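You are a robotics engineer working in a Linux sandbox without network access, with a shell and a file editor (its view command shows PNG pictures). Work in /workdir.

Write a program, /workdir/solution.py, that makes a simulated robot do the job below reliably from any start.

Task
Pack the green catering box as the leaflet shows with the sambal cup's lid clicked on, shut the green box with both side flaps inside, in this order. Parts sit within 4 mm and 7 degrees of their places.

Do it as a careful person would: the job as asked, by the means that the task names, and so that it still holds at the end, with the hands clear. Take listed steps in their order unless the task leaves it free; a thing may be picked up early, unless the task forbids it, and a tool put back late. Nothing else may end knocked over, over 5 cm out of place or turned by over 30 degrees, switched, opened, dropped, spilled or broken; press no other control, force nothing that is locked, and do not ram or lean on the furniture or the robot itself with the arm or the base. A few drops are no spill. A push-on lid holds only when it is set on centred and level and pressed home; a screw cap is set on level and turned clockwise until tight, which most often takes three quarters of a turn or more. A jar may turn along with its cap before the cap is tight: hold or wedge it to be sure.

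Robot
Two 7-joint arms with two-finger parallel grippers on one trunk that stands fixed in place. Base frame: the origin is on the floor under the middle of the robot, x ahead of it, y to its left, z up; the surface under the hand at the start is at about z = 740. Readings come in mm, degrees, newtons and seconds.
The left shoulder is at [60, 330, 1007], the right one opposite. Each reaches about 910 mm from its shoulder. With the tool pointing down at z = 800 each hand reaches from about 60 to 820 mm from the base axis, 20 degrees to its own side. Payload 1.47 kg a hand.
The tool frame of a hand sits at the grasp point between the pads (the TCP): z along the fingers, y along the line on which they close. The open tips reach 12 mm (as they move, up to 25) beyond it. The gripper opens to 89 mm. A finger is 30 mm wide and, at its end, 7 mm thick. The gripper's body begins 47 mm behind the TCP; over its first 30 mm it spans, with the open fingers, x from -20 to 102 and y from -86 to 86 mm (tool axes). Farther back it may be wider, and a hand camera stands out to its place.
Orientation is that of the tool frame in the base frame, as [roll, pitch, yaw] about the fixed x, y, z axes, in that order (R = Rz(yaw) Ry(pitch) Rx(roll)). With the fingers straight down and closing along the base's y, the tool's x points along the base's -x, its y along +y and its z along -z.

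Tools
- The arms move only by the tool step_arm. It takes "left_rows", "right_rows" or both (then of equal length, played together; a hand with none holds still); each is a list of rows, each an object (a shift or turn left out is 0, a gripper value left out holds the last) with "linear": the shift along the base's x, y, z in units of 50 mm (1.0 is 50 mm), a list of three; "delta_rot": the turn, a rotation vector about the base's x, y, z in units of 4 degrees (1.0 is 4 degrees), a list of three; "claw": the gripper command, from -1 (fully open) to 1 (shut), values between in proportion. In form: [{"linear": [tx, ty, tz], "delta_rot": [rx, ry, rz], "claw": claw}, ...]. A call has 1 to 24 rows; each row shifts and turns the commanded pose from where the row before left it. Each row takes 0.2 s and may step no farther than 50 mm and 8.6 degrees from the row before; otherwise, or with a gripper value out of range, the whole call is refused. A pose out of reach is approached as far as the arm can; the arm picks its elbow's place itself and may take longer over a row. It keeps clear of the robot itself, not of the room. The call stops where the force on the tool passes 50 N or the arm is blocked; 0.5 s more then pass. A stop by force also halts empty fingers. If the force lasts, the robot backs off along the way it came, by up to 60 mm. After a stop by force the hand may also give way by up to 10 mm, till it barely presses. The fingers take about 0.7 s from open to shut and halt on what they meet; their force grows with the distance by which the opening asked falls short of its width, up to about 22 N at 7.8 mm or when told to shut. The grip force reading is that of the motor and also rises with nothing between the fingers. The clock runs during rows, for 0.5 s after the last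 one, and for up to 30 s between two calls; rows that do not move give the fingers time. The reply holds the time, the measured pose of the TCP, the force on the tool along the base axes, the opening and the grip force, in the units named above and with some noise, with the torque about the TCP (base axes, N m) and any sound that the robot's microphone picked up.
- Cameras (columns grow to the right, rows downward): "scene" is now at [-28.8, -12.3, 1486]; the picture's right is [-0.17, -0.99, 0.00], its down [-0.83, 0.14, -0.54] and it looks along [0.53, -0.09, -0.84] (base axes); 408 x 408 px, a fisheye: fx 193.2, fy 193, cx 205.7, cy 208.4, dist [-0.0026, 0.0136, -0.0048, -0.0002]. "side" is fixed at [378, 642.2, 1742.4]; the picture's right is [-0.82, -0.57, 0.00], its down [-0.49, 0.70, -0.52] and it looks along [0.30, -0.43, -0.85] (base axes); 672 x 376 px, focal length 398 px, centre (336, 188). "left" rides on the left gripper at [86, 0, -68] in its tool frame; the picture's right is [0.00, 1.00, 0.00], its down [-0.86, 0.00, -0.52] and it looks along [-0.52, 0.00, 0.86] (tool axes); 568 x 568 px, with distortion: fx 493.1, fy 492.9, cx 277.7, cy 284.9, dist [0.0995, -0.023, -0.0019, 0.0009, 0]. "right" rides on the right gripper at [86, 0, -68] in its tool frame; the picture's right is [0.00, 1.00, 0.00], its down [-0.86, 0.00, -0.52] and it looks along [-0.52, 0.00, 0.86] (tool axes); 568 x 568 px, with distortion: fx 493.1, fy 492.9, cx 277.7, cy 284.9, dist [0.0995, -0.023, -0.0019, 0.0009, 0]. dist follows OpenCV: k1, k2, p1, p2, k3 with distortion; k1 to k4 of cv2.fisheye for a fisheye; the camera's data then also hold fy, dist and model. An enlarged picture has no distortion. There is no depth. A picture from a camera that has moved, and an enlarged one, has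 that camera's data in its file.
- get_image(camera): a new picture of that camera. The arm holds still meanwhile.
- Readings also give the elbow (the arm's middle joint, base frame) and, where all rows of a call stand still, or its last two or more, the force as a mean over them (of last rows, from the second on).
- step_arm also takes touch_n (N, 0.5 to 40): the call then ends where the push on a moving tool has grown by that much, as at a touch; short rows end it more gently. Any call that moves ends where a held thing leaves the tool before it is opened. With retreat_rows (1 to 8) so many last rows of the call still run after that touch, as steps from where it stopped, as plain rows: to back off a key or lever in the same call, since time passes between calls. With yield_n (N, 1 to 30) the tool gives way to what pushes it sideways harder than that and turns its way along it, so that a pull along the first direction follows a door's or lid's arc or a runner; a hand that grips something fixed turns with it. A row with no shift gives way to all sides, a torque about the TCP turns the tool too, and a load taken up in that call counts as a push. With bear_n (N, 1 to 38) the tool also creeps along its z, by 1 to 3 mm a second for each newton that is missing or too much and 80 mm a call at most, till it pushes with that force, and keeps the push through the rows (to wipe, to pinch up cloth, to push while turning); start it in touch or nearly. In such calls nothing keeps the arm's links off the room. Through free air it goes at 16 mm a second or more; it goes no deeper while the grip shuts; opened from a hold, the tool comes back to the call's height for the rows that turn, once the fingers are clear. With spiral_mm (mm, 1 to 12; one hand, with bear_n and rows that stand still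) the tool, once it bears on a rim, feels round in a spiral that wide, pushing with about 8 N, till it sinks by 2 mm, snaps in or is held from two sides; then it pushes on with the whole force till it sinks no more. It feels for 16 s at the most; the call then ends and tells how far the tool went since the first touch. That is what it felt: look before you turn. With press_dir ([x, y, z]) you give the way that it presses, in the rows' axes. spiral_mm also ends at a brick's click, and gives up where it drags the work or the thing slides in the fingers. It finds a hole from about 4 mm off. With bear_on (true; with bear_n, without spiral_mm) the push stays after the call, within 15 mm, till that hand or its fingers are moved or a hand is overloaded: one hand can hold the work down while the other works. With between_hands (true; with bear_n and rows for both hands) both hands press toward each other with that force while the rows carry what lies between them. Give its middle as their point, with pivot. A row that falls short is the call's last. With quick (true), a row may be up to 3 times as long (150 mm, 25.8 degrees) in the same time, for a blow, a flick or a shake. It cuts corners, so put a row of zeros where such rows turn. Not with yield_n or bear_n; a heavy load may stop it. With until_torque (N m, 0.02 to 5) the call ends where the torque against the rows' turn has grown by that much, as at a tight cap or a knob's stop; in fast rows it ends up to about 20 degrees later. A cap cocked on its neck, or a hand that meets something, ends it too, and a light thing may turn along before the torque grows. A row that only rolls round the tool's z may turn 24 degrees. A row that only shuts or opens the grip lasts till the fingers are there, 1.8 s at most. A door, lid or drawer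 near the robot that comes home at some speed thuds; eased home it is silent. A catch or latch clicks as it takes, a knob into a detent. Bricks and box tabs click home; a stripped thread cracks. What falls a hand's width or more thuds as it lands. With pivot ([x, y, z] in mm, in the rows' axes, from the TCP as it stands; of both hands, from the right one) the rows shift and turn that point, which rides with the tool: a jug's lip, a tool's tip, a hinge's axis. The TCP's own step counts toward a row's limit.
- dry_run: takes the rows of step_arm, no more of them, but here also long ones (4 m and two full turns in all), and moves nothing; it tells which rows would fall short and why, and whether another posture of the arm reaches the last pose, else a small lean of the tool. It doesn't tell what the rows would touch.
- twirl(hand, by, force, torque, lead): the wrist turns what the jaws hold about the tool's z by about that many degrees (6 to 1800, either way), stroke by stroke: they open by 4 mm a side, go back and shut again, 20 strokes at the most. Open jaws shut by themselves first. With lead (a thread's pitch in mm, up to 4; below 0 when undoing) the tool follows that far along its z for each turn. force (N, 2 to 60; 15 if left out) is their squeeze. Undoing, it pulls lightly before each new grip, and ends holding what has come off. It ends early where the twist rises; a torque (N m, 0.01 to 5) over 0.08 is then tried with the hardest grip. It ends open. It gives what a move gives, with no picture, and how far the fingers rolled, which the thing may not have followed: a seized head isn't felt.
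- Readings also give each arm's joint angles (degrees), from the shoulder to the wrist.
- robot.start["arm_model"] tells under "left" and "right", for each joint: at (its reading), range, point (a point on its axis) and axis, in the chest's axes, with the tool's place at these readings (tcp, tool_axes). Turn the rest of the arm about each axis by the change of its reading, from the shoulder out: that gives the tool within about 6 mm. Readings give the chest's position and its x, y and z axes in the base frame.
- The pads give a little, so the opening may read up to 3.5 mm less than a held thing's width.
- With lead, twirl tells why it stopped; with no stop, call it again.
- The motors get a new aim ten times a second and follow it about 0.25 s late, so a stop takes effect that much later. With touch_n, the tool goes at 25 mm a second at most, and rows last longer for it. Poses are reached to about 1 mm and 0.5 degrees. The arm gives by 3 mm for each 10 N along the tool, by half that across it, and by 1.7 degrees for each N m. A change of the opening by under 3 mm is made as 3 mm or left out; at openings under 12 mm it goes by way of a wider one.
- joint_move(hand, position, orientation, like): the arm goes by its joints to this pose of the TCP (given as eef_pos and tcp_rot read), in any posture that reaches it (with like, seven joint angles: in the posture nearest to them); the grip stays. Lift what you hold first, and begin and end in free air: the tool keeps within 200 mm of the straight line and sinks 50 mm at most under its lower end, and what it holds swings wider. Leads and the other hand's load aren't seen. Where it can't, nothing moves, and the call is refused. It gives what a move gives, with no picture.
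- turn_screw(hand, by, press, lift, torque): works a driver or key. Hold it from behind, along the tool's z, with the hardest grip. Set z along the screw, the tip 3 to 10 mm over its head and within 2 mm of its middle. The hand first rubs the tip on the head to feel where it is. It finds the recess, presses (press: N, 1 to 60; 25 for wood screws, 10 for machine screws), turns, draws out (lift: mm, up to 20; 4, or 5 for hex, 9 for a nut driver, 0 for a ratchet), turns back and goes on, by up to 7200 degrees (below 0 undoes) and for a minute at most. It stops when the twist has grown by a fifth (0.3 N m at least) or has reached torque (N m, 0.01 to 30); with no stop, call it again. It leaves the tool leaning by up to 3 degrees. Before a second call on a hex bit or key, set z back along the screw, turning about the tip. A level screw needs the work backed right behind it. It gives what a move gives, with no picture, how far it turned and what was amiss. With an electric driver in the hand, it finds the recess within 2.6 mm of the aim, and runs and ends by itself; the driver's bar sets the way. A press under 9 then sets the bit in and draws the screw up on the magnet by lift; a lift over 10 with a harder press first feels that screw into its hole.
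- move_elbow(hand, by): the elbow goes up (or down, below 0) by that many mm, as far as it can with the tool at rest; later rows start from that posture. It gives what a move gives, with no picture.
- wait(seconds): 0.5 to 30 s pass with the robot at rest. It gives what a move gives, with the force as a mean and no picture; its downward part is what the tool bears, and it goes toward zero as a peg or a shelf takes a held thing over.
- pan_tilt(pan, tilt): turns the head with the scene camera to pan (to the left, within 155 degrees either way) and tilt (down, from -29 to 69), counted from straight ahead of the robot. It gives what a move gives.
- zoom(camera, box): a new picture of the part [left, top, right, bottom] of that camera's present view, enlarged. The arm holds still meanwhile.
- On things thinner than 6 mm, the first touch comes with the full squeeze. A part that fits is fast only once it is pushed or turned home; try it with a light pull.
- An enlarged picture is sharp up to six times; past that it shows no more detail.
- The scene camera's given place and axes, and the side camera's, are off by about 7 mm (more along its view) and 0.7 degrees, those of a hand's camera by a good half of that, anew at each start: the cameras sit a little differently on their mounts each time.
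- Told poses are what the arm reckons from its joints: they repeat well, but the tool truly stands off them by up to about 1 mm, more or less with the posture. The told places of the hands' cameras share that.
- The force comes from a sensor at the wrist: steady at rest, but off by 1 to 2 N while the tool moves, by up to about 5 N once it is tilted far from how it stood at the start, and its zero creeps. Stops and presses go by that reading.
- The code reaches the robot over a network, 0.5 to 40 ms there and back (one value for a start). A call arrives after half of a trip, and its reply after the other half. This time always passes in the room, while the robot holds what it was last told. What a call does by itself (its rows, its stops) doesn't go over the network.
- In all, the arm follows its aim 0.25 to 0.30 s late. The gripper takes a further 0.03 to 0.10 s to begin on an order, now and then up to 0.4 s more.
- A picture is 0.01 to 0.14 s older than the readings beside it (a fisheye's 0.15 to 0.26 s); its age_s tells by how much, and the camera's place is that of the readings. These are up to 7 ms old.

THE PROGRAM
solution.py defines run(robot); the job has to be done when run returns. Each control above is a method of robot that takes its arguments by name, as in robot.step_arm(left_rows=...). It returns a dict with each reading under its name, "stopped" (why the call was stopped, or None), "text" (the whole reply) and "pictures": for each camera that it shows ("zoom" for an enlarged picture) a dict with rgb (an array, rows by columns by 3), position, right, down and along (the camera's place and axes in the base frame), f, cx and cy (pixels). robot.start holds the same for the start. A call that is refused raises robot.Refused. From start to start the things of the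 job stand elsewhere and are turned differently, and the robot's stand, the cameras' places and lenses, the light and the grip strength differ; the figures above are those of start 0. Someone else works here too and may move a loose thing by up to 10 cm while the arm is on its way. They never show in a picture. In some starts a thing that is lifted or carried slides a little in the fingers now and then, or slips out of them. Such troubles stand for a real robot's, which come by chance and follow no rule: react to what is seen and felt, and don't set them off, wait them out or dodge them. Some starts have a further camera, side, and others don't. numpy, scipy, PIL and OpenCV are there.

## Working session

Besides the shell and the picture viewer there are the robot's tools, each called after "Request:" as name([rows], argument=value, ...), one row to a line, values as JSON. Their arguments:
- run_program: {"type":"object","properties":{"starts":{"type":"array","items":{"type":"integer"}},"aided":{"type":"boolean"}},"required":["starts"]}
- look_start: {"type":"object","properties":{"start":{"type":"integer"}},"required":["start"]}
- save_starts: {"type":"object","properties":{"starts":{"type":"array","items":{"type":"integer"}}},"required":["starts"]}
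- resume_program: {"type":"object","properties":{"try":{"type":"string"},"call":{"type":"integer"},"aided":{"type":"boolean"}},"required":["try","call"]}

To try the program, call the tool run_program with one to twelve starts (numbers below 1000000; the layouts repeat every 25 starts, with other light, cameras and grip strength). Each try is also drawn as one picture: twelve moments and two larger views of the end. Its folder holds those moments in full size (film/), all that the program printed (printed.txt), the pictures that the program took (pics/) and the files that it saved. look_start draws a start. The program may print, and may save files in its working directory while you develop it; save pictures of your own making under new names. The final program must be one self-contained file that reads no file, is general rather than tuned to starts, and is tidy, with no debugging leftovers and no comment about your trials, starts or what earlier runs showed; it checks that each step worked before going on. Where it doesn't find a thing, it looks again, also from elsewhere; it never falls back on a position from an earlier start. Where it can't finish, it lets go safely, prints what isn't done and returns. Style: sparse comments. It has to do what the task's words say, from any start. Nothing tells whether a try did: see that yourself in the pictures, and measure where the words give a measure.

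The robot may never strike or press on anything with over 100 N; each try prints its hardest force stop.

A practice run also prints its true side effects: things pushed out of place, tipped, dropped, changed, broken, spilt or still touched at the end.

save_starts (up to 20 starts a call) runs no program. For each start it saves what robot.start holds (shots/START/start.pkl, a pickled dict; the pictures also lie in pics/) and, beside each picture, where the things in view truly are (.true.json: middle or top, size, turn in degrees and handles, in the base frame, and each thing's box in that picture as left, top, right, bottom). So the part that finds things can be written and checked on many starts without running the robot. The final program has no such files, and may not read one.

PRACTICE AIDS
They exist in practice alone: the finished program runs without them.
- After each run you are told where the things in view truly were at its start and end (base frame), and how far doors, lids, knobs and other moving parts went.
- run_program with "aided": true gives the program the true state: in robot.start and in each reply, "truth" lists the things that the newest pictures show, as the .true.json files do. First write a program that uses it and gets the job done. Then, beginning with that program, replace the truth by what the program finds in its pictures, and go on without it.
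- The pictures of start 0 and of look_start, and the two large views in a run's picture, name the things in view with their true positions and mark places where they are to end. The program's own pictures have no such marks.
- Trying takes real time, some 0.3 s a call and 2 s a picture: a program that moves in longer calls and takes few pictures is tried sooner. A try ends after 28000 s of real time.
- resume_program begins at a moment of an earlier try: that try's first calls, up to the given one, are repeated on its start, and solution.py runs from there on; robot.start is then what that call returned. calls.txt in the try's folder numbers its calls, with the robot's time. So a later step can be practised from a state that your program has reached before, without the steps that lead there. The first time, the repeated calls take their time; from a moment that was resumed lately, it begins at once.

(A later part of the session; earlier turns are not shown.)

Request:
run_program(starts=[117,119,110,121,122,123,124,125,126,127,128,129], aided=true)

```text
start 117: the program ran to its end; ended at 1171 s after 748 calls; force stops 0; side effects: none; picture: runs/065_start117/film.png
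truly, at the start (base frame, mm): green catering box middle [392.0, -38.0, 769.0], turned 171.0 degrees; divided liner middle [424.0, 204.0, 753.0], turned -125.0 degrees; paper rice parcel middle [705.0, 269.0, 764.0], turned -103.0 degrees; baby cucumber middle [707.0, -245.0, 756.0], turned 28.0 degrees; fried drumstick middle [681.0, 162.0, 760.0], turned -95.0 degrees; sambal cup middle [654.0, -86.0, 755.0], turned -58.0 degrees; fried tofu middle [747.0, -296.0, 758.0], turned -57.0 degrees; fried tempeh middle [785.0, -345.0, 760.0], turned -48.0 degrees; sambal cup lid middle [506.0, -320.0, 745.0], turned -144.0 degrees; lid side flap middle [500.0, -141.0, 856.0], turned to -0.0 degrees (shut 101.0, open 0.0); box lid middle [378.0, -123.0, 865.0], turned to -8.1 degrees (shut 97.0, open 0.0); lid side flap middle [257.0, -101.0, 856.0], turned to -0.0 degrees (shut 101.0, open 0.0); shallow steel dish middle [747.0, -296.0, 746.0], turned -52.0 degrees; shallow steel dish middle [690.0, 206.0, 746.0], turned -103.0 degrees
truly, at the end (base frame, mm): green catering box middle [435.0, -69.0, 769.0], turned -104.0 degrees; divided liner middle [434.0, -69.0, 754.0], turned -105.0 degrees; paper rice parcel middle [462.0, -19.0, 763.0], turned 76.0 degrees; baby cucumber middle [405.0, -6.0, 756.0], turned 76.0 degrees; fried drumstick middle [458.0, -108.0, 760.0], turned -103.0 degrees; sambal cup middle [407.0, -63.0, 758.0], turned 38.0 degrees; fried tofu middle [398.0, -103.0, 758.0], turned 76.0 degrees; fried tempeh middle [389.0, -132.0, 759.0], turned 76.0 degrees; lid side flap middle [418.0, -167.0, 775.0], turned to 96.9 degrees (shut 101.0, open 0.0); box lid middle [434.0, -69.0, 795.0], turned to 98.0 degrees (shut 97.0, open 0.0)
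truly, parts that move: lid side flap turns from 101 (shut) to 0 (open) degrees: -0 at the start, -0 to -0 on the way, -0 at the end; box lid turns from 97 (shut) to 0 (open) degrees: -8.1 at the start, -12.1 to 98 on the way, 98 at the end; lid side flap turns from 101 (shut) to 0 (open) degrees: -0 at the start, -0 to -0 on the way, -0 at the end; lid side flap turns from 101 (shut) to 0 (open) degrees: -0 at the start, -0 to 96.9 on the way, 96.9 at the end; lid side flap turns from 101 (shut) to 0 (open) degrees: -0 at the start, -0 to -0 on the way, -0 at the end; lid side flap turns from 101 (shut) to 0 (open) degrees: -0 at the start, -0 to -0 on the way, -0 at the end; lid side flap turns from 101 (shut) to 0 (open) degrees: -0 at the start, -0 to -0 on the way, -0 at the end; lid side flap turns from 101 (shut) to 0 (open) degrees: -0 at the start, -0 to -0 on the way, -0 at the end
Trying again: the cucumber slipped out of the fingers
Trying again: the cucumber slipped out of the fingers
The box is packed and shut.
t=1171 cpu=139 line[ 0.2 -1.  -0.5]-1 drum[ 1.4 -1.7 -0.5]1 rice[ 0.8 -3.6 -1.5]0 cup[ 0.6 -4.1 -1.5] cap[ 0.6 -4.1 -0.5] tofu[-0.5 -2.7 -1. ]0 temp[-0.5 -4.4 -1.5]0 cucu[ 1.7 -3.5 -1. ]0

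start 119: the program ran to its end; ended at 1109 s after 684 calls; force stops 0; side effects: none; picture: runs/065_start119/film.png
truly, at the start (base frame, mm): green catering box middle [477.0, 37.0, 769.0], turned 48.0 degrees; divided liner middle [442.0, 410.0, 753.0], turned 127.0 degrees; paper rice parcel middle [721.0, 366.0, 764.0], turned -83.0 degrees; baby cucumber middle [780.0, -22.0, 756.0], turned -3.0 degrees; fried drumstick middle [734.0, 257.0, 760.0], turned -75.0 degrees; sambal cup middle [724.0, 127.0, 755.0], turned -161.0 degrees; fried tofu middle [788.0, -86.0, 758.0], turned -88.0 degrees; fried tempeh middle [796.0, -149.0, 760.0], turned -79.0 degrees; sambal cup lid middle [488.0, -196.0, 745.0], turned -22.0 degrees; lid side flap middle [497.0, 185.0, 856.0], turned to -0.0 degrees (shut 101.0, open 0.0); box lid middle [413.0, 95.0, 865.0], turned to -8.1 degrees (shut 97.0, open 0.0); lid side flap middle [333.0, 2.0, 856.0], turned to -0.0 degrees (shut 101.0, open 0.0); shallow steel dish middle [729.0, 301.0, 746.0], turned -83.0 degrees
truly, at the end (base frame, mm): green catering box middle [434.0, 34.0, 769.0], turned -90.0 degrees; divided liner middle [434.0, 34.0, 754.0], turned -89.0 degrees; paper rice parcel middle [452.0, 90.0, 763.0], turned 91.0 degrees; baby cucumber middle [394.0, 91.0, 756.0], turned -89.0 degrees; fried drumstick middle [466.0, 5.0, 760.0], turned -89.0 degrees; sambal cup middle [409.0, 34.0, 758.0], turned 78.0 degrees; fried tofu middle [409.0, -8.0, 758.0], turned 92.0 degrees; fried tempeh middle [409.0, -39.0, 759.0], turned -89.0 degrees; sambal cup lid middle [409.0, 34.0, 772.0], turned 41.0 degrees; lid side flap middle [442.0, 133.0, 775.0], turned to 96.9 degrees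 (shut 101.0, open 0.0)
truly, parts that move: lid side flap turns from 101 (shut) to 0 (open) degrees: -0 at the start, -0 to -0 on the way, -0 at the end; box lid turns from 97 (shut) to 0 (open) degrees: -8.1 at the start, -23.5 to 98 on the way, 98 at the end; lid side flap turns from 101 (shut) to 0 (open) degrees: -0 at the start, -0 to -0 on the way, -0 at the end; lid side flap turns from 101 (shut) to 0 (open) degrees: -0 at the start, -0 to 96.9 on the way, 96.9 at the end; lid side flap turns from 101 (shut) to 0 (open) degrees: -0 at the start, -0 to -0 on the way, -0 at the end; lid side flap turns from 101 (shut) to 0 (open) degrees: -0 at the start, -0 to -0 on the way, -0 at the end; lid side flap turns from 101 (shut) to 0 (open) degrees: -0 at the start, -0 to -0 on the way, -0 at the end; lid side flap turns from 101 (shut) to 0 (open) degrees: -0 at the start, -0 to -0 on the way, -0 at the end
Trying again: the box slipped out of the fingers
Trying again: the cucumber slipped out of the fingers
Trying again: the cucumber slipped out of the fingers
The box is packed and shut.
t=1109 cpu=129 line[ 0.   0.  -0.5]1 drum[-1.9 -1.5 -0.5]1 rice[-0.2  0.3 -1.5]1 cup[-0.4 -0.5 -1.5] cap[-0.4 -0.5 -0.5] tofu[-0.4  0.  -1. ]2 temp[ 0.2  0.  -1.5]1 cucu[-1.4  0.8 -1. ]1

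start 110: the program ran to its end; ended at 986 s after 643 calls; force stops 0; side effects: none; picture: runs/065_start110/film.png
truly, at the start (base frame, mm): green catering box middle [661.0, -78.0, 769.0], turned 95.0 degrees; divided liner middle [422.0, -104.0, 753.0], turned 33.0 degrees; paper rice parcel middle [618.0, 313.0, 764.0], turned -62.0 degrees; baby cucumber middle [694.0, -317.0, 756.0], turned 9.0 degrees; fried drumstick middle [669.0, 216.0, 760.0], turned -54.0 degrees; sambal cup middle [500.0, -404.0, 755.0], turned -94.0 degrees; fried tofu middle [715.0, -379.0, 758.0], turned -76.0 degrees; fried tempeh middle [735.0, -438.0, 760.0], turned -67.0 degrees; sambal cup lid middle [522.0, -243.0, 745.0], turned -11.0 degrees; lid side flap middle [567.0, 37.0, 856.0], turned to -0.0 degrees (shut 101.0, open 0.0); box lid middle [575.0, -85.0, 865.0], turned to -8.1 degrees (shut 97.0, open 0.0); lid side flap middle [588.0, -207.0, 856.0], turned to -0.0 degrees (shut 101.0, open 0.0)
truly, at the end (base frame, mm): green catering box middle [431.0, 0.0, 769.0], turned -90.0 degrees; divided liner middle [430.0, 0.0, 754.0], turned -90.0 degrees; paper rice parcel middle [447.0, 57.0, 763.0], turned 91.0 degrees; baby cucumber middle [390.0, 55.0, 756.0], turned 90.0 degrees; fried drumstick middle [467.0, -27.0, 760.0], turned -88.0 degrees; sambal cup middle [406.0, 1.0, 758.0], turned 51.0 degrees; fried tofu middle [406.0, -42.0, 758.0], turned -87.0 degrees; fried tempeh middle [408.0, -72.0, 759.0], turned 91.0 degrees; sambal cup lid middle [406.0, 1.0, 772.0], turned 83.0 degrees; lid side flap middle [439.0, 99.0, 775.0], turned to 96.9 degrees (shut 101.0, open 0.0); lid side flap middle [440.0, -99.0, 775.0], turned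 to 96.9 degrees (shut 101.0, open 0.0)
truly, parts that move: lid side flap turns from 101 (shut) to 0 (open) degrees: -0 at the start, -0 to -0 on the way, -0 at the end; box lid turns from 97 (shut) to 0 (open) degrees: -8.1 at the start, -15.8 to 98 on the way, 98 at the end; lid side flap turns from 101 (shut) to 0 (open) degrees: -0 at the start, -0 to -0 on the way, -0 at the end; lid side flap turns from 101 (shut) to 0 (open) degrees: -0 at the start, -0 to -0 on the way, -0 at the end; lid side flap turns from 101 (shut) to 0 (open) degrees: -0 at the start, -0 to -0 on the way, -0 at the end; lid side flap turns from 101 (shut) to 0 (open) degrees: -0 at the start, -0 to -0 on the way, -0 at the end; lid side flap turns from 101 (shut) to 0 (open) degrees: -0 at the start, -0 to -0 on the way, -0 at the end; lid side flap turns from 101 (shut) to 0 (open) degrees: -0 at the start, -0 to -0 on the way, -0 at the end
Trying again: the tofu slipped out of the fingers
The box is packed and shut.
t=986 cpu=93 line[-0.  -1.  -0.5]0 drum[-3.9  2.5 -0.5]2 rice[-1.2 -1.7 -1.5]1 cup[-1.4 -0.5 -1.5] cap[-1.4 -0.5 -0.5] tofu[-0.4  0.  -1. ]3 temp[-0.8  2.  -1.5]1 cucu[ 0.6 -0.2 -1. ]0

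start 121: the program ran to its end; ended at 982 s after 615 calls; force stops 0; side effects: none; picture: runs/065_start121/film.png
truly, at the start (base frame, mm): green catering box middle [515.0, 53.0, 769.0], turned 12.0 degrees; divided liner middle [425.0, 328.0, 753.0], turned 134.0 degrees; paper rice parcel middle [706.0, 358.0, 764.0], turned -101.0 degrees; baby cucumber middle [654.0, -192.0, 756.0], turned -14.0 degrees; fried drumstick middle [685.0, 250.0, 760.0], turned -93.0 degrees; sambal cup middle [473.0, -127.0, 755.0], turned -158.0 degrees; fried tofu middle [650.0, -257.0, 758.0], turned -99.0 degrees; fried tempeh middle [646.0, -320.0, 760.0], turned -90.0 degrees; sambal cup lid middle [788.0, -87.0, 745.0], turned -73.0 degrees; box lid middle [496.0, 137.0, 865.0], turned to -8.1 degrees (shut 97.0, open 0.0); lid side flap middle [377.0, 109.0, 856.0], turned to -0.0 degrees (shut 101.0, open 0.0); lid side flap middle [617.0, 162.0, 856.0], turned to -0.0 degrees (shut 101.0, open 0.0); shallow steel dish middle [650.0, -257.0, 746.0], turned -94.0 degrees; shallow steel dish middle [693.0, 294.0, 746.0], turned -101.0 degrees
truly, at the end (base frame, mm): green catering box middle [462.0, 35.0, 769.0], turned -89.0 degrees; divided liner middle [461.0, 33.0, 754.0], turned -90.0 degrees; paper rice parcel middle [479.0, 90.0, 763.0], turned 92.0 degrees; baby cucumber middle [419.0, 89.0, 756.0], turned 90.0 degrees; fried drumstick middle [496.0, 5.0, 760.0], turned -89.0 degrees; sambal cup middle [436.0, 34.0, 758.0], turned -43.0 degrees; fried tofu middle [437.0, -9.0, 758.0], turned -88.0 degrees; fried tempeh middle [437.0, -39.0, 759.0], turned -89.0 degrees; sambal cup lid middle [436.0, 34.0, 772.0], turned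 -159.0 degrees; lid side flap middle [468.0, 134.0, 775.0], turned to 96.9 degrees (shut 101.0, open 0.0)
truly, parts that move: box lid turns from 97 (shut) to 0 (open) degrees: -8.1 at the start, -11.4 to 98 on the way, 98 at the end; lid side flap turns from 101 (shut) to 0 (open) degrees: -0 at the start, -0 to -0 on the way, -0 at the end; lid side flap turns from 101 (shut) to 0 (open) degrees: -0 at the start, -0 to -0 on the way, -0 at the end; lid side flap turns from 101 (shut) to 0 (open) degrees: -0 at the start, -0 to -0 on the way, -0 at the end; lid side flap turns from 101 (shut) to 0 (open) degrees: -0 at the start, -0 to -0 on the way, -0 at the end; lid side flap turns from 101 (shut) to 0 (open) degrees: -0 at the start, -0 to -0 on the way, -0 at the end; lid side flap turns from 101 (shut) to 0 (open) degrees: -0 at the start, -0 to -0 on the way, -0 at the end; lid side flap turns from 101 (shut) to 0 (open) degrees: -0 at the start, -0 to -0 on the way, -0 at the end
Trying again: the rice is not where it was
The box is packed and shut.
t=982 cpu=103 line[ 2.  -1.  -0.5]-1 drum[-0.3 -0.  -0.5]0 rice[ 1.1  0.3 -1.5]1 cup[ 0.1 -1.5 -1.5] cap[ 0.1 -1.5 -0.5] tofu[ 1.2 -0.8 -1. ]1 temp[ 0.8 -1.3 -1.5]0 cucu[ 0.9 -1.3 -1. ]-1

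start 122: the program ran to its end; ended at 1292 s after 848 calls; force stops 0; side effects: meal tofu broken; meal carton lid left flap is still touched; meal carton lid right flap is still touched; picture: runs/065_start122/film.png
truly, at the start (base frame, mm): green catering box middle [551.0, -87.0, 769.0], turned 23.0 degrees; divided liner middle [512.0, 119.0, 753.0], turned -20.0 degrees; paper rice parcel middle [722.0, 272.0, 764.0], turned -85.0 degrees; baby cucumber middle [742.0, -296.0, 756.0], turned 14.0 degrees; fried drumstick middle [732.0, 163.0, 760.0], turned -77.0 degrees; sambal cup middle [434.0, -311.0, 755.0], turned -46.0 degrees; fried tofu middle [769.0, -355.0, 758.0], turned -71.0 degrees; fried tempeh middle [795.0, -412.0, 760.0], turned -62.0 degrees; sambal cup lid middle [599.0, -251.0, 745.0], turned -68.0 degrees; box lid middle [518.0, -7.0, 865.0], turned to -8.1 degrees (shut 97.0, open 0.0); lid side flap middle [405.0, -57.0, 856.0], turned to -0.0 degrees (shut 101.0, open 0.0); lid side flap middle [632.0, 38.0, 856.0], turned to -0.0 degrees (shut 101.0, open 0.0); shallow steel dish middle [728.0, 207.0, 746.0], turned -85.0 degrees
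truly, at the end (base frame, mm): green catering box middle [432.0, 1.0, 769.0], turned -90.0 degrees; divided liner middle [431.0, 1.0, 753.0], turned -90.0 degrees; paper rice parcel middle [450.0, 57.0, 763.0], turned 90.0 degrees; baby cucumber middle [388.0, 58.0, 756.0], turned 89.0 degrees; fried drumstick middle [466.0, -30.0, 760.0], turned -90.0 degrees; fried tofu middle [407.0, -42.0, 758.0], turned -89.0 degrees; fried tempeh middle [406.0, -72.0, 759.0], turned -87.0 degrees; sambal cup lid middle [408.0, 1.0, 772.0], turned 49.0 degrees; lid side flap middle [499.0, 101.0, 862.0], turned to 95.5 degrees (shut 101.0, open 0.0); lid side flap middle [500.0, -97.0, 861.0], turned to 98.0 degrees (shut 101.0, open 0.0); box lid middle [522.0, 2.0, 863.0], turned to -10.9 degrees (shut 97.0, open 0.0); shallow steel dish middle [728.0, 207.0, 746.0], turned -85.0 degrees; shallow steel dish middle [769.0, -355.0, 746.0], turned -66.0 degrees
truly, parts that move: box lid turns from 97 (shut) to 0 (open) degrees: -8.1 at the start, -11.5 to -8.1 on the way, -10.9 at the end; lid side flap turns from 101 (shut) to 0 (open) degrees: -0 at the start, -0 to -0 on the way, -0 at the end; lid side flap turns from 101 (shut) to 0 (open) degrees: -0 at the start, -0 to -0 on the way, -0 at the end; lid side flap turns from 101 (shut) to 0 (open) degrees: -0 at the start, -0 to -0 on the way, -0 at the end; lid side flap turns from 101 (shut) to 0 (open) degrees: -0 at the start, -0 to -0 on the way, -0 at the end; lid side flap turns from 101 (shut) to 0 (open) degrees: -0 at the start, -0 to -0 on the way, -0 at the end; lid side flap turns from 101 (shut) to 0 (open) degrees: -0 at the start, -0 to -0 on the way, -0 at the end; lid side flap turns from 101 (shut)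 to 0 (open) degrees: -0 at the start, -0 to -0 on the way, -0 at the end
Trying again: the liner slipped out of the fingers
Trying again: the rice slipped out of the fingers
Trying again: the tofu slipped out of the fingers
Trying again: the tofu is not in its place
Trying again: the cucumber slipped out of the fingers
^^^^^^^^^^^^^^^^^^^^^^^^^^^^^^^^^^^^^^^^^^^^^^^^^^^^^^^^^^^^^^^^^^^^^^^^^^^^^^^^^^
  File "solution.py", line 2180, in call
    if _time.time()-BEGAN>WALL[0]: raise RuntimeError('wall time is up')
                                   ^^^^^^^^^^^^^^^^^^^^^^^^^^^^^^^^^^^^^
RuntimeError: wall time is up

t=1292 cpu=120 line[-0.  -1.  -1.5]0 drum[ 0.1  0.5 -0.5]0 rice[-0.2  0.3 -1.5]0 cup[-0.4 -0.5 -1.5] cap[-0.4  0.5 -0.5] tofu[ 0.6  0.  -1. ]1 temp[ 0.2 -1.  -1.5]3 cucu[-1.4 -3.2 -1. ]-1

start 123: the program ran to its end; ended at 923 s after 560 calls; force stops 0; side effects: none; picture: runs/065_start123/film.png
truly, at the start (base frame, mm): green catering box middle [417.0, 98.0, 769.0], turned -111.0 degrees; divided liner middle [459.0, 361.0, 753.0], turned 3.0 degrees; paper rice parcel middle [730.0, 368.0, 764.0], turned -95.0 degrees; baby cucumber middle [604.0, -73.0, 756.0], turned -9.0 degrees; fried drumstick middle [720.0, 259.0, 760.0], turned -87.0 degrees; sambal cup middle [797.0, -142.0, 755.0], turned -89.0 degrees; fried tofu middle [605.0, -138.0, 758.0], turned -94.0 degrees; fried tempeh middle [607.0, -201.0, 760.0], turned -85.0 degrees; sambal cup lid middle [401.0, -198.0, 745.0], turned 141.0 degrees; lid side flap middle [450.0, -47.0, 856.0], turned to -0.0 degrees (shut 101.0, open 0.0); box lid middle [497.0, 67.0, 865.0], turned to -8.1 degrees (shut 97.0, open 0.0); lid side flap middle [540.0, 182.0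, 856.0], turned to -0.0 degrees (shut 101.0, open 0.0); shallow steel dish middle [605.0, -138.0, 746.0], turned -89.0 degrees
truly, at the end (base frame, mm): green catering box middle [398.0, 0.0, 769.0], turned -90.0 degrees; divided liner middle [397.0, -1.0, 754.0], turned -90.0 degrees; paper rice parcel middle [415.0, 57.0, 763.0], turned 91.0 degrees; baby cucumber middle [357.0, 55.0, 756.0], turned 90.0 degrees; fried drumstick middle [432.0, -29.0, 760.0], turned -90.0 degrees; sambal cup middle [372.0, 0.0, 758.0], turned 150.0 degrees; fried tofu middle [374.0, -43.0, 758.0], turned -88.0 degrees; fried tempeh middle [374.0, -73.0, 759.0], turned -90.0 degrees; sambal cup lid middle [372.0, 0.0, 772.0], turned -127.0 degrees; lid side flap middle [408.0, -99.0, 775.0], turned to 96.9 degrees (shut 101.0, open 0.0); lid side flap middle [407.0, 99.0, 775.0], turned to 96.9 degrees (shut 101.0, open 0.0)
truly, parts that move: lid side flap turns from 101 (shut) to 0 (open) degrees: -0 at the start, -0 to -0 on the way, -0 at the end; box lid turns from 97 (shut) to 0 (open) degrees: -8.1 at the start, -12.5 to 98 on the way, 98 at the end; lid side flap turns from 101 (shut) to 0 (open) degrees: -0 at the start, -0 to -0 on the way, -0 at the end; lid side flap turns from 101 (shut) to 0 (open) degrees: -0 at the start, -0 to -0 on the way, -0 at the end; lid side flap turns from 101 (shut) to 0 (open) degrees: -0 at the start, -0 to -0 on the way, -0 at the end; lid side flap turns from 101 (shut) to 0 (open) degrees: -0 at the start, -0 to -0 on the way, -0 at the end; lid side flap turns from 101 (shut) to 0 (open) degrees: -0 at the start, -0 to -0 on the way, -0 at the end; lid side flap turns from 101 (shut) to 0 (open) degrees: -0 at the start, -0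 to -0 on the way, -0 at the end
The box is packed and shut.
t=923 cpu=104 line[ 1.  -1.  -0.5]0 drum[-1.9  0.5 -0.5]0 rice[-1.2 -0.7 -1.5]1 cup[-0.4 -1.5 -1.5] cap[-0.4 -1.5 -0.5] tofu[ 0.6  1.  -1. ]2 temp[ 0.2  1.  -1.5]-0 cucu[ 0.6 -0.2 -1. ]0

start 124: the program ran to its end; ended at 1243 s after 691 calls; force stops 0; side effects: none; picture: runs/065_start124/film.png
truly, at the start (base frame, mm): green catering box middle [500.0, 121.0, 769.0], turned -163.0 degrees; divided liner middle [553.0, 426.0, 753.0], turned -94.0 degrees; paper rice parcel middle [740.0, 405.0, 764.0], turned -98.0 degrees; baby cucumber middle [680.0, -134.0, 756.0], turned -28.0 degrees; fried drumstick middle [724.0, 296.0, 760.0], turned -90.0 degrees; sambal cup middle [644.0, -19.0, 755.0], turned -107.0 degrees; fried tofu middle [661.0, -195.0, 758.0], turned -113.0 degrees; fried tempeh middle [642.0, -256.0, 760.0], turned -104.0 degrees; sambal cup lid middle [798.0, -307.0, 745.0], turned -151.0 degrees; lid side flap middle [408.0, 4.0, 856.0], turned to -0.0 degrees (shut 101.0, open 0.0); box lid middle [525.0, 38.0, 865.0], turned to -8.1 degrees (shut 97.0, open 0.0); lid side flap middle [642.0, 76.0, 856.0], turned to -0.0 degrees (shut 101.0, open 0.0); shallow steel dish middle [661.0, -195.0, 746.0], turned -108.0 degrees; shallow steel dish middle [730.0, 341.0, 746.0], turned -98.0 degrees
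truly, at the end (base frame, mm): green catering box middle [398.0, 0.0, 769.0], turned -90.0 degrees; divided liner middle [398.0, 0.0, 754.0], turned -90.0 degrees; paper rice parcel middle [415.0, 56.0, 763.0], turned 90.0 degrees; baby cucumber middle [358.0, 55.0, 756.0], turned 89.0 degrees; fried drumstick middle [432.0, -32.0, 760.0], turned -92.0 degrees; sambal cup middle [374.0, 1.0, 758.0], turned -59.0 degrees; fried tofu middle [374.0, -42.0, 758.0], turned -89.0 degrees; fried tempeh middle [372.0, -73.0, 759.0], turned -91.0 degrees; sambal cup lid middle [374.0, 1.0, 772.0], turned -58.0 degrees; lid side flap middle [409.0, 101.0, 827.0], turned to 91.2 degrees (shut 101.0, open 0.0); lid side flap middle [410.0, -101.0, 827.0], turned to 91.2 degrees (shut 101.0, open 0.0); box lid middle [419.0, 0.0, 848.0], turned to 49.7 degrees (shut 97.0, open 0.0)
truly, parts that move: lid side flap turns from 101 (shut) to 0 (open) degrees: -0 at the start, -0 to -0 on the way, -0 at the end; box lid turns from 97 (shut) to 0 (open) degrees: -8.1 at the start, -12.9 to 50.6 on the way, 49.7 at the end; lid side flap turns from 101 (shut) to 0 (open) degrees: -0 at the start, -0 to -0 on the way, -0 at the end; lid side flap turns from 101 (shut) to 0 (open) degrees: -0 at the start, -0 to -0 on the way, -0 at the end; lid side flap turns from 101 (shut) to 0 (open) degrees: -0 at the start, -0 to -0 on the way, -0 at the end; lid side flap turns from 101 (shut) to 0 (open) degrees: -0 at the start, -0 to -0 on the way, -0 at the end; lid side flap turns from 101 (shut) to 0 (open) degrees: -0 at the start, -0 to -0 on the way, -0 at the end; lid side flap turns from 101 (shut) to 0 (open) degrees: -0 at the start, -0 to -0 on the way, -0 at the end
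Trying again: the rice is not where it was
Trying again: the cup is not where it was
   like=joints.tolist())['stopped']
                         ^^^^^^^^^^^^^^^^^^^^^
  File "solution.py", line 2180, in call
    if _time.time()-BEGAN>WALL[0]: raise RuntimeError('wall time is up')
                                   ^^^^^^^^^^^^^^^^^^^^^^^^^^^^^^^^^^^^^
RuntimeError: wall time is up

t=1243 cpu=227 line[ 0.   0.  -0.5]0 drum[ 1.1  0.5 -0.5]-2 rice[-0.2 -0.7 -1.5]0 cup[-1.4  0.5 -1.5] cap[-1.4  0.5 -0.5] tofu[-0.4  1.  -1. ]1 temp[ 0.2 -1.  -1.5]-1 cucu[ 0.6  0.8 -1. ]-1

start 125: the program ran to its end; ended at 963 s after 599 calls; force stops 0; side effects: none; picture: runs/065_start125/film.png
truly, at the start (base frame, mm): green catering box middle [452.0, 110.0, 769.0], turned -27.0 degrees; divided liner middle [453.0, 334.0, 753.0], turned 92.0 degrees; paper rice parcel middle [698.0, 314.0, 764.0], turned -96.0 degrees; baby cucumber middle [607.0, -250.0, 756.0], turned -17.0 degrees; fried drumstick middle [686.0, 204.0, 760.0], turned -88.0 degrees; sambal cup middle [609.0, -98.0, 755.0], turned -180.0 degrees; fried tofu middle [599.0, -314.0, 758.0], turned -102.0 degrees; fried tempeh middle [591.0, -377.0, 760.0], turned -93.0 degrees; sambal cup lid middle [810.0, 30.0, 745.0], turned 100.0 degrees; lid side flap middle [381.0, 241.0, 856.0], turned to -0.0 degrees (shut 101.0, open 0.0); box lid middle [491.0, 186.0, 865.0], turned to -8.1 degrees (shut 97.0, open 0.0); lid side flap middle [600.0, 128.0, 856.0], turned to -0.0 degrees (shut 101.0, open 0.0); shallow steel dish middle [599.0, -314.0, 746.0], turned -97.0 degrees
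truly, at the end (base frame, mm): green catering box middle [397.0, 1.0, 769.0], turned -90.0 degrees; divided liner middle [396.0, 0.0, 754.0], turned -91.0 degrees; paper rice parcel middle [414.0, 57.0, 763.0], turned 90.0 degrees; baby cucumber middle [356.0, 56.0, 756.0], turned 89.0 degrees; fried drumstick middle [431.0, -30.0, 760.0], turned -90.0 degrees; sambal cup middle [371.0, 1.0, 758.0], turned -60.0 degrees; fried tofu middle [372.0, -42.0, 758.0], turned -89.0 degrees; fried tempeh middle [370.0, -72.0, 759.0], turned -90.0 degrees; sambal cup lid middle [371.0, 1.0, 772.0], turned -15.0 degrees; lid side flap middle [406.0, 100.0, 775.0], turned to 96.9 degrees (shut 101.0, open 0.0); lid side flap middle [406.0, -98.0, 775.0], turned to 96.9 degrees (shut 101.0, open 0.0)
truly, parts that move: lid side flap turns from 101 (shut) to 0 (open) degrees: -0 at the start, -0 to -0 on the way, -0 at the end; box lid turns from 97 (shut) to 0 (open) degrees: -8.1 at the start, -11.1 to 98 on the way, 98 at the end; lid side flap turns from 101 (shut) to 0 (open) degrees: -0 at the start, -0 to -0 on the way, -0 at the end; lid side flap turns from 101 (shut) to 0 (open) degrees: -0 at the start, -0 to -0 on the way, -0 at the end; lid side flap turns from 101 (shut) to 0 (open) degrees: -0 at the start, -0 to -0 on the way, -0 at the end; lid side flap turns from 101 (shut) to 0 (open) degrees: -0 at the start, -0 to -0 on the way, -0 at the end; lid side flap turns from 101 (shut) to 0 (open) degrees: -0 at the start, -0 to -0 on the way, -0 at the end; lid side flap turns from 101 (shut) to 0 (open) degrees: -0 at the start, -0 to -0 on the way, -0 at the end
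The box is packed and shut.
t=963 cpu=100 line[ 1.  -1.  -0.5]-1 drum[ 0.1  0.5 -0.5]0 rice[-0.2 -0.7 -1.5]0 cup[-0.4 -1.5 -1.5] cap[-0.4 -1.5 -0.5] tofu[ 0.6  0.  -1. ]1 temp[ 0.2 -2.  -1.5]-0 cucu[ 0.6 -0.2 -1. ]-1

start 126: the program ran to its end; ended at 857 s after 543 calls; force stops 0; side effects: none; picture: runs/065_start126/film.png
truly, at the start (base frame, mm): green catering box middle [616.0, 5.0, 769.0], turned 97.0 degrees; divided liner middle [415.0, 288.0, 753.0], turned -171.0 degrees; paper rice parcel middle [703.0, 417.0, 764.0], turned -83.0 degrees; baby cucumber middle [684.0, -200.0, 756.0], turned -32.0 degrees; fried drumstick middle [716.0, 308.0, 760.0], turned -75.0 degrees; sambal cup middle [772.0, 139.0, 755.0], turned 129.0 degrees; fried tofu middle [659.0, -260.0, 758.0], turned -117.0 degrees; fried tempeh middle [635.0, -318.0, 760.0], turned -108.0 degrees; sambal cup lid middle [509.0, -171.0, 745.0], turned -100.0 degrees; lid side flap middle [548.0, -128.0, 856.0], turned to -0.0 degrees (shut 101.0, open 0.0); box lid middle [530.0, -6.0, 865.0], turned to -8.1 degrees (shut 97.0, open 0.0); lid side flap middle [516.0, 116.0, 856.0], turned to -0.0 degrees (shut 101.0, open 0.0); shallow steel dish middle [659.0, -260.0, 746.0], turned -112.0 degrees
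truly, at the end (base frame, mm): green catering box middle [467.0, 34.0, 769.0], turned -91.0 degrees; divided liner middle [466.0, 34.0, 754.0], turned -91.0 degrees; paper rice parcel middle [485.0, 91.0, 763.0], turned 90.0 degrees; baby cucumber middle [425.0, 90.0, 756.0], turned 89.0 degrees; fried drumstick middle [501.0, 3.0, 760.0], turned -90.0 degrees; sambal cup middle [443.0, 34.0, 758.0], turned 31.0 degrees; fried tofu middle [442.0, -7.0, 758.0], turned -89.0 degrees; fried tempeh middle [441.0, -40.0, 759.0], turned -90.0 degrees; sambal cup lid middle [443.0, 34.0, 772.0], turned -69.0 degrees; lid side flap middle [477.0, 133.0, 775.0], turned to 96.9 degrees (shut 101.0, open 0.0)
truly, parts that move: lid side flap turns from 101 (shut) to 0 (open) degrees: -0 at the start, -0 to -0 on the way, -0 at the end; box lid turns from 97 (shut) to 0 (open) degrees: -8.1 at the start, -10.7 to 98 on the way, 98 at the end; lid side flap turns from 101 (shut) to 0 (open) degrees: -0 at the start, -0 to -0 on the way, -0 at the end; lid side flap turns from 101 (shut) to 0 (open) degrees: -0 at the start, -0 to -0 on the way, -0 at the end; lid side flap turns from 101 (shut) to 0 (open) degrees: -0 at the start, -0 to -0 on the way, -0 at the end; lid side flap turns from 101 (shut) to 0 (open) degrees: -0 at the start, -0 to -0 on the way, -0 at the end; lid side flap turns from 101 (shut) to 0 (open) degrees: -0 at the start, -0 to -0 on the way, -0 at the end; lid side flap turns from 101 (shut) to 0 (open) degrees: -0 at the start, -0 to -0 on the way, -0 at the end
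The box is packed and shut.
t=858 cpu=84 line[ 0.  -1.  -0.5]0 drum[-0.5  1.  -0.5]1 rice[-1.5 -0.7 -1.5]1 cup[ 0.   0.5 -1.5] cap[ 0.   0.5 -0.5] tofu[-1.   0.7 -1. ]2 temp[ 1.6  0.3 -1.5]1 cucu[ 0.3 -2.2 -1. ]0

start 127: the program ran to its end; ended at 1106 s after 689 calls; force stops 0; side effects: none; picture: runs/065_start127/film.png
truly, at the start (base frame, mm): green catering box middle [413.0, 93.0, 769.0], turned 41.0 degrees; divided liner middle [543.0, 384.0, 753.0], turned -62.0 degrees; paper rice parcel middle [736.0, 353.0, 764.0], turned -91.0 degrees; baby cucumber middle [648.0, -221.0, 756.0], turned -17.0 degrees; fried drumstick middle [735.0, 243.0, 760.0], turned -83.0 degrees; sambal cup middle [537.0, -82.0, 755.0], turned 150.0 degrees; fried tofu middle [640.0, -285.0, 758.0], turned -102.0 degrees; fried tempeh middle [633.0, -348.0, 760.0], turned -93.0 degrees; sambal cup lid middle [636.0, 93.0, 745.0], turned -65.0 degrees; lid side flap middle [451.0, 237.0, 856.0], turned to -0.0 degrees (shut 101.0, open 0.0); box lid middle [357.0, 158.0, 865.0], turned to -8.1 degrees (shut 97.0, open 0.0); lid side flap middle [265.0, 77.0, 856.0], turned to -0.0 degrees (shut 101.0, open 0.0); shallow steel dish middle [640.0, -285.0, 746.0], turned -97.0 degrees
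truly, at the end (base frame, mm): green catering box middle [369.0, -1.0, 769.0], turned -90.0 degrees; divided liner middle [368.0, -1.0, 754.0], turned -90.0 degrees; paper rice parcel middle [386.0, 54.0, 763.0], turned -90.0 degrees; baby cucumber middle [328.0, 55.0, 756.0], turned 90.0 degrees; fried drumstick middle [403.0, -32.0, 760.0], turned -89.0 degrees; sambal cup middle [344.0, -1.0, 758.0], turned -144.0 degrees; fried tofu middle [344.0, -44.0, 758.0], turned -89.0 degrees; fried tempeh middle [342.0, -74.0, 759.0], turned -90.0 degrees; sambal cup lid middle [344.0, -1.0, 772.0], turned -155.0 degrees; lid side flap middle [378.0, -100.0, 775.0], turned to 96.9 degrees (shut 101.0, open 0.0)
truly, parts that move: lid side flap turns from 101 (shut) to 0 (open) degrees: -0 at the start, -0 to -0 on the way, -0 at the end; box lid turns from 97 (shut) to 0 (open) degrees: -8.1 at the start, -11.9 to 98 on the way, 98 at the end; lid side flap turns from 101 (shut) to 0 (open) degrees: -0 at the start, -0 to -0 on the way, -0 at the end; lid side flap turns from 101 (shut) to 0 (open) degrees: -0 at the start, -0 to 96.9 on the way, 96.9 at the end; lid side flap turns from 101 (shut) to 0 (open) degrees: -0 at the start, -0 to -0 on the way, -0 at the end; lid side flap turns from 101 (shut) to 0 (open) degrees: -0 at the start, -0 to -0 on the way, -0 at the end; lid side flap turns from 101 (shut) to 0 (open) degrees: -0 at the start, -0 to -0 on the way, -0 at the end; lid side flap turns from 101 (shut) to 0 (open) degrees: -0 at the start, -0 to -0 on the way, -0 at the end
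Trying again: the rice slipped out of the fingers
Trying again: the tempeh slipped out of the fingers
The box is packed and shut.
t=1106 cpu=149 line[-0.  -1.  -0.5]0 drum[ 0.1  0.5 -0.5]1 rice[ 0.8 -0.7 -1.5]-0 cup[-0.4 -0.5 -1.5] cap[-0.4 -0.5 -0.5] tofu[ 0.6  0.  -1. ]1 temp[ 0.2 -2.  -1.5]-0 cucu[-0.4 -0.2 -1. ]0

start 128: the program ran to its end; ended at 1276 s after 768 calls; force stops 0; side effects: none; picture: runs/065_start128/film.png
truly, at the start (base frame, mm): green catering box middle [506.0, 7.0, 769.0], turned 111.0 degrees; divided liner middle [439.0, 311.0, 753.0], turned 115.0 degrees; paper rice parcel middle [726.0, 358.0, 764.0], turned -106.0 degrees; baby cucumber middle [679.0, -246.0, 756.0], turned 12.0 degrees; fried drumstick middle [696.0, 252.0, 760.0], turned -98.0 degrees; sambal cup middle [438.0, -223.0, 755.0], turned -96.0 degrees; fried tofu middle [703.0, -306.0, 758.0], turned -73.0 degrees; fried tempeh middle [727.0, -364.0, 760.0], turned -64.0 degrees; sambal cup lid middle [505.0, -176.0, 745.0], turned -8.0 degrees; lid side flap middle [472.0, -138.0, 856.0], turned to -0.0 degrees (shut 101.0, open 0.0); box lid middle [426.0, -24.0, 865.0], turned to -8.1 degrees (shut 97.0, open 0.0); lid side flap middle [384.0, 92.0, 856.0], turned to -0.0 degrees (shut 101.0, open 0.0); shallow steel dish middle [708.0, 295.0, 746.0], turned -106.0 degrees; leaflet middle [925.0, 398.0, 873.0], turned -91.0 degrees; shallow steel dish middle [703.0, -306.0, 746.0], turned -68.0 degrees
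truly, at the end (base frame, mm): green catering box middle [465.0, -2.0, 769.0], turned -75.0 degrees; divided liner middle [465.0, -2.0, 754.0], turned -76.0 degrees; paper rice parcel middle [729.0, 360.0, 764.0], turned -104.0 degrees; baby cucumber middle [679.0, -246.0, 756.0], turned 12.0 degrees; fried drumstick middle [659.0, 65.0, 752.0], turned 4.0 degrees; sambal cup middle [438.0, -223.0, 755.0], turned -96.0 degrees; fried tofu middle [703.0, -306.0, 758.0], turned -73.0 degrees; fried tempeh middle [727.0, -364.0, 760.0], turned -64.0 degrees; sambal cup lid middle [505.0, -176.0, 745.0], turned -8.0 degrees; box lid middle [551.0, 20.0, 864.0], turned to -9.5 degrees (shut 97.0, open 0.0); lid side flap middle [518.0, 139.0, 856.0], turned to -0.0 degrees (shut 101.0, open 0.0); lid side flap middle [579.0, -99.0, 856.0], turned to -0.0 degrees (shut 101.0, open 0.0); shallow steel dish middle [714.0, 297.0, 746.0], turned -104.0 degrees
truly, parts that move: lid side flap turns from 101 (shut) to 0 (open) degrees: -0 at the start, -0 to -0 on the way, -0 at the end; box lid turns from 97 (shut) to 0 (open) degrees: -8.1 at the start, -9.5 to -8.1 on the way, -9.5 at the end; lid side flap turns from 101 (shut) to 0 (open) degrees: -0 at the start, -0 to -0 on the way, -0 at the end; lid side flap turns from 101 (shut) to 0 (open) degrees: -0 at the start, -0 to -0 on the way, -0 at the end; lid side flap turns from 101 (shut) to 0 (open) degrees: -0 at the start, -0 to -0 on the way, -0 at the end; lid side flap turns from 101 (shut) to 0 (open) degrees: -0 at the start, -0 to -0 on the way, -0 at the end; lid side flap turns from 101 (shut) to 0 (open) degrees: -0 at the start, -0 to -0 on the way, -0 at the end; lid side flap turns from 101 (shut)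 to 0 (open) degrees: -0 at the start, -0 to -0 on the way, -0 at the end
Trying again: the liner slipped out of the fingers
Trying again: the drumstick slipped out of the fingers
Trying again: the drumstick is out of reach
Trying again: the drumstick is out of reach
   like=joints.tolist())['stopped']
                         ^^^^^^^^^^^^^^^^^^^^^
  File "solution.py", line 2180, in call
    if _time.time()-BEGAN>WALL[0]: raise RuntimeError('wall time is up')
                                   ^^^^^^^^^^^^^^^^^^^^^^^^^^^^^^^^^^^^^
RuntimeError: wall time is up

t=1276 cpu=298 line[-0.   0.  -0.5]-1 drum[-45.4 171.2  -8.5]79 rice[-225.5  331.    -0.5]-29 cup[206.1 -58.8  -4.5] cap[178.   18.1 -27.5] tofu[312.8 176.2  -1. ]2 temp[344.7 184.4  -0.5]11 cucu[346.7 184.4  -1. ]87

start 129: the program ran to its end; ended at 1014 s after 632 calls; force stops 0; side effects: none; picture: runs/065_start129/film.png
truly, at the start (base frame, mm): green catering box middle [490.0, -71.0, 769.0], turned -44.0 degrees; divided liner middle [809.0, -7.0, 753.0], turned 105.0 degrees; paper rice parcel middle [576.0, 343.0, 764.0], turned -66.0 degrees; baby cucumber middle [775.0, -210.0, 756.0], turned -15.0 degrees; fried drumstick middle [620.0, 242.0, 760.0], turned -58.0 degrees; sambal cup middle [660.0, 23.0, 755.0], turned -137.0 degrees; fried tofu middle [770.0, -274.0, 758.0], turned -100.0 degrees; fried tempeh middle [764.0, -337.0, 760.0], turned -91.0 degrees; sambal cup lid middle [648.0, -335.0, 745.0], turned -144.0 degrees; lid side flap middle [461.0, 76.0, 856.0], turned to -0.0 degrees (shut 101.0, open 0.0); box lid middle [550.0, -9.0, 865.0], turned to -8.1 degrees (shut 97.0, open 0.0); lid side flap middle [637.0, -96.0, 856.0], turned to -0.0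 degrees (shut 101.0, open 0.0)
truly, at the end (base frame, mm): green catering box middle [397.0, 0.0, 769.0], turned -90.0 degrees; divided liner middle [397.0, 0.0, 754.0], turned -90.0 degrees; paper rice parcel middle [415.0, 56.0, 763.0], turned 90.0 degrees; baby cucumber middle [358.0, 56.0, 756.0], turned 90.0 degrees; fried drumstick middle [432.0, -31.0, 760.0], turned -89.0 degrees; sambal cup middle [372.0, 0.0, 758.0], turned 129.0 degrees; fried tofu middle [373.0, -43.0, 758.0], turned -89.0 degrees; fried tempeh middle [372.0, -74.0, 759.0], turned -92.0 degrees; sambal cup lid middle [372.0, 0.0, 772.0], turned -57.0 degrees; lid side flap middle [406.0, -99.0, 775.0], turned to 96.9 degrees (shut 101.0, open 0.0); lid side flap middle [406.0, 99.0, 775.0], turned to 96.9 degrees (shut 101.0, open 0.0)
truly, parts that move: lid side flap turns from 101 (shut) to 0 (open) degrees: -0 at the start, -0 to -0 on the way, -0 at the end; box lid turns from 97 (shut) to 0 (open) degrees: -8.1 at the start, -12.9 to 98 on the way, 98 at the end; lid side flap turns from 101 (shut) to 0 (open) degrees: -0 at the start, -0 to -0 on the way, -0 at the end; lid side flap turns from 101 (shut) to 0 (open) degrees: -0 at the start, -0 to -0 on the way, -0 at the end; lid side flap turns from 101 (shut) to 0 (open) degrees: -0 at the start, -0 to -0 on the way, -0 at the end; lid side flap turns from 101 (shut) to 0 (open) degrees: -0 at the start, -0 to -0 on the way, -0 at the end; lid side flap turns from 101 (shut) to 0 (open) degrees: -0 at the start, -0 to -0 on the way, -0 at the end; lid side flap turns from 101 (shut) to 0 (open) degrees: -0 at the start, -0 to -0 on the way, -0 at the end
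The box is packed and shut.
t=1014 cpu=114 line[ 0.   0.  -0.5]0 drum[ 0.1  1.5 -0.5]1 rice[-0.2  0.3 -1.5]0 cup[-0.4 -0.5 -1.5] cap[-0.4 -0.5 -0.5] tofu[ 0.6  1.  -1. ]1 temp[ 1.2  0.  -1.5]-2 cucu[-0.4  1.8 -1. ]0
```

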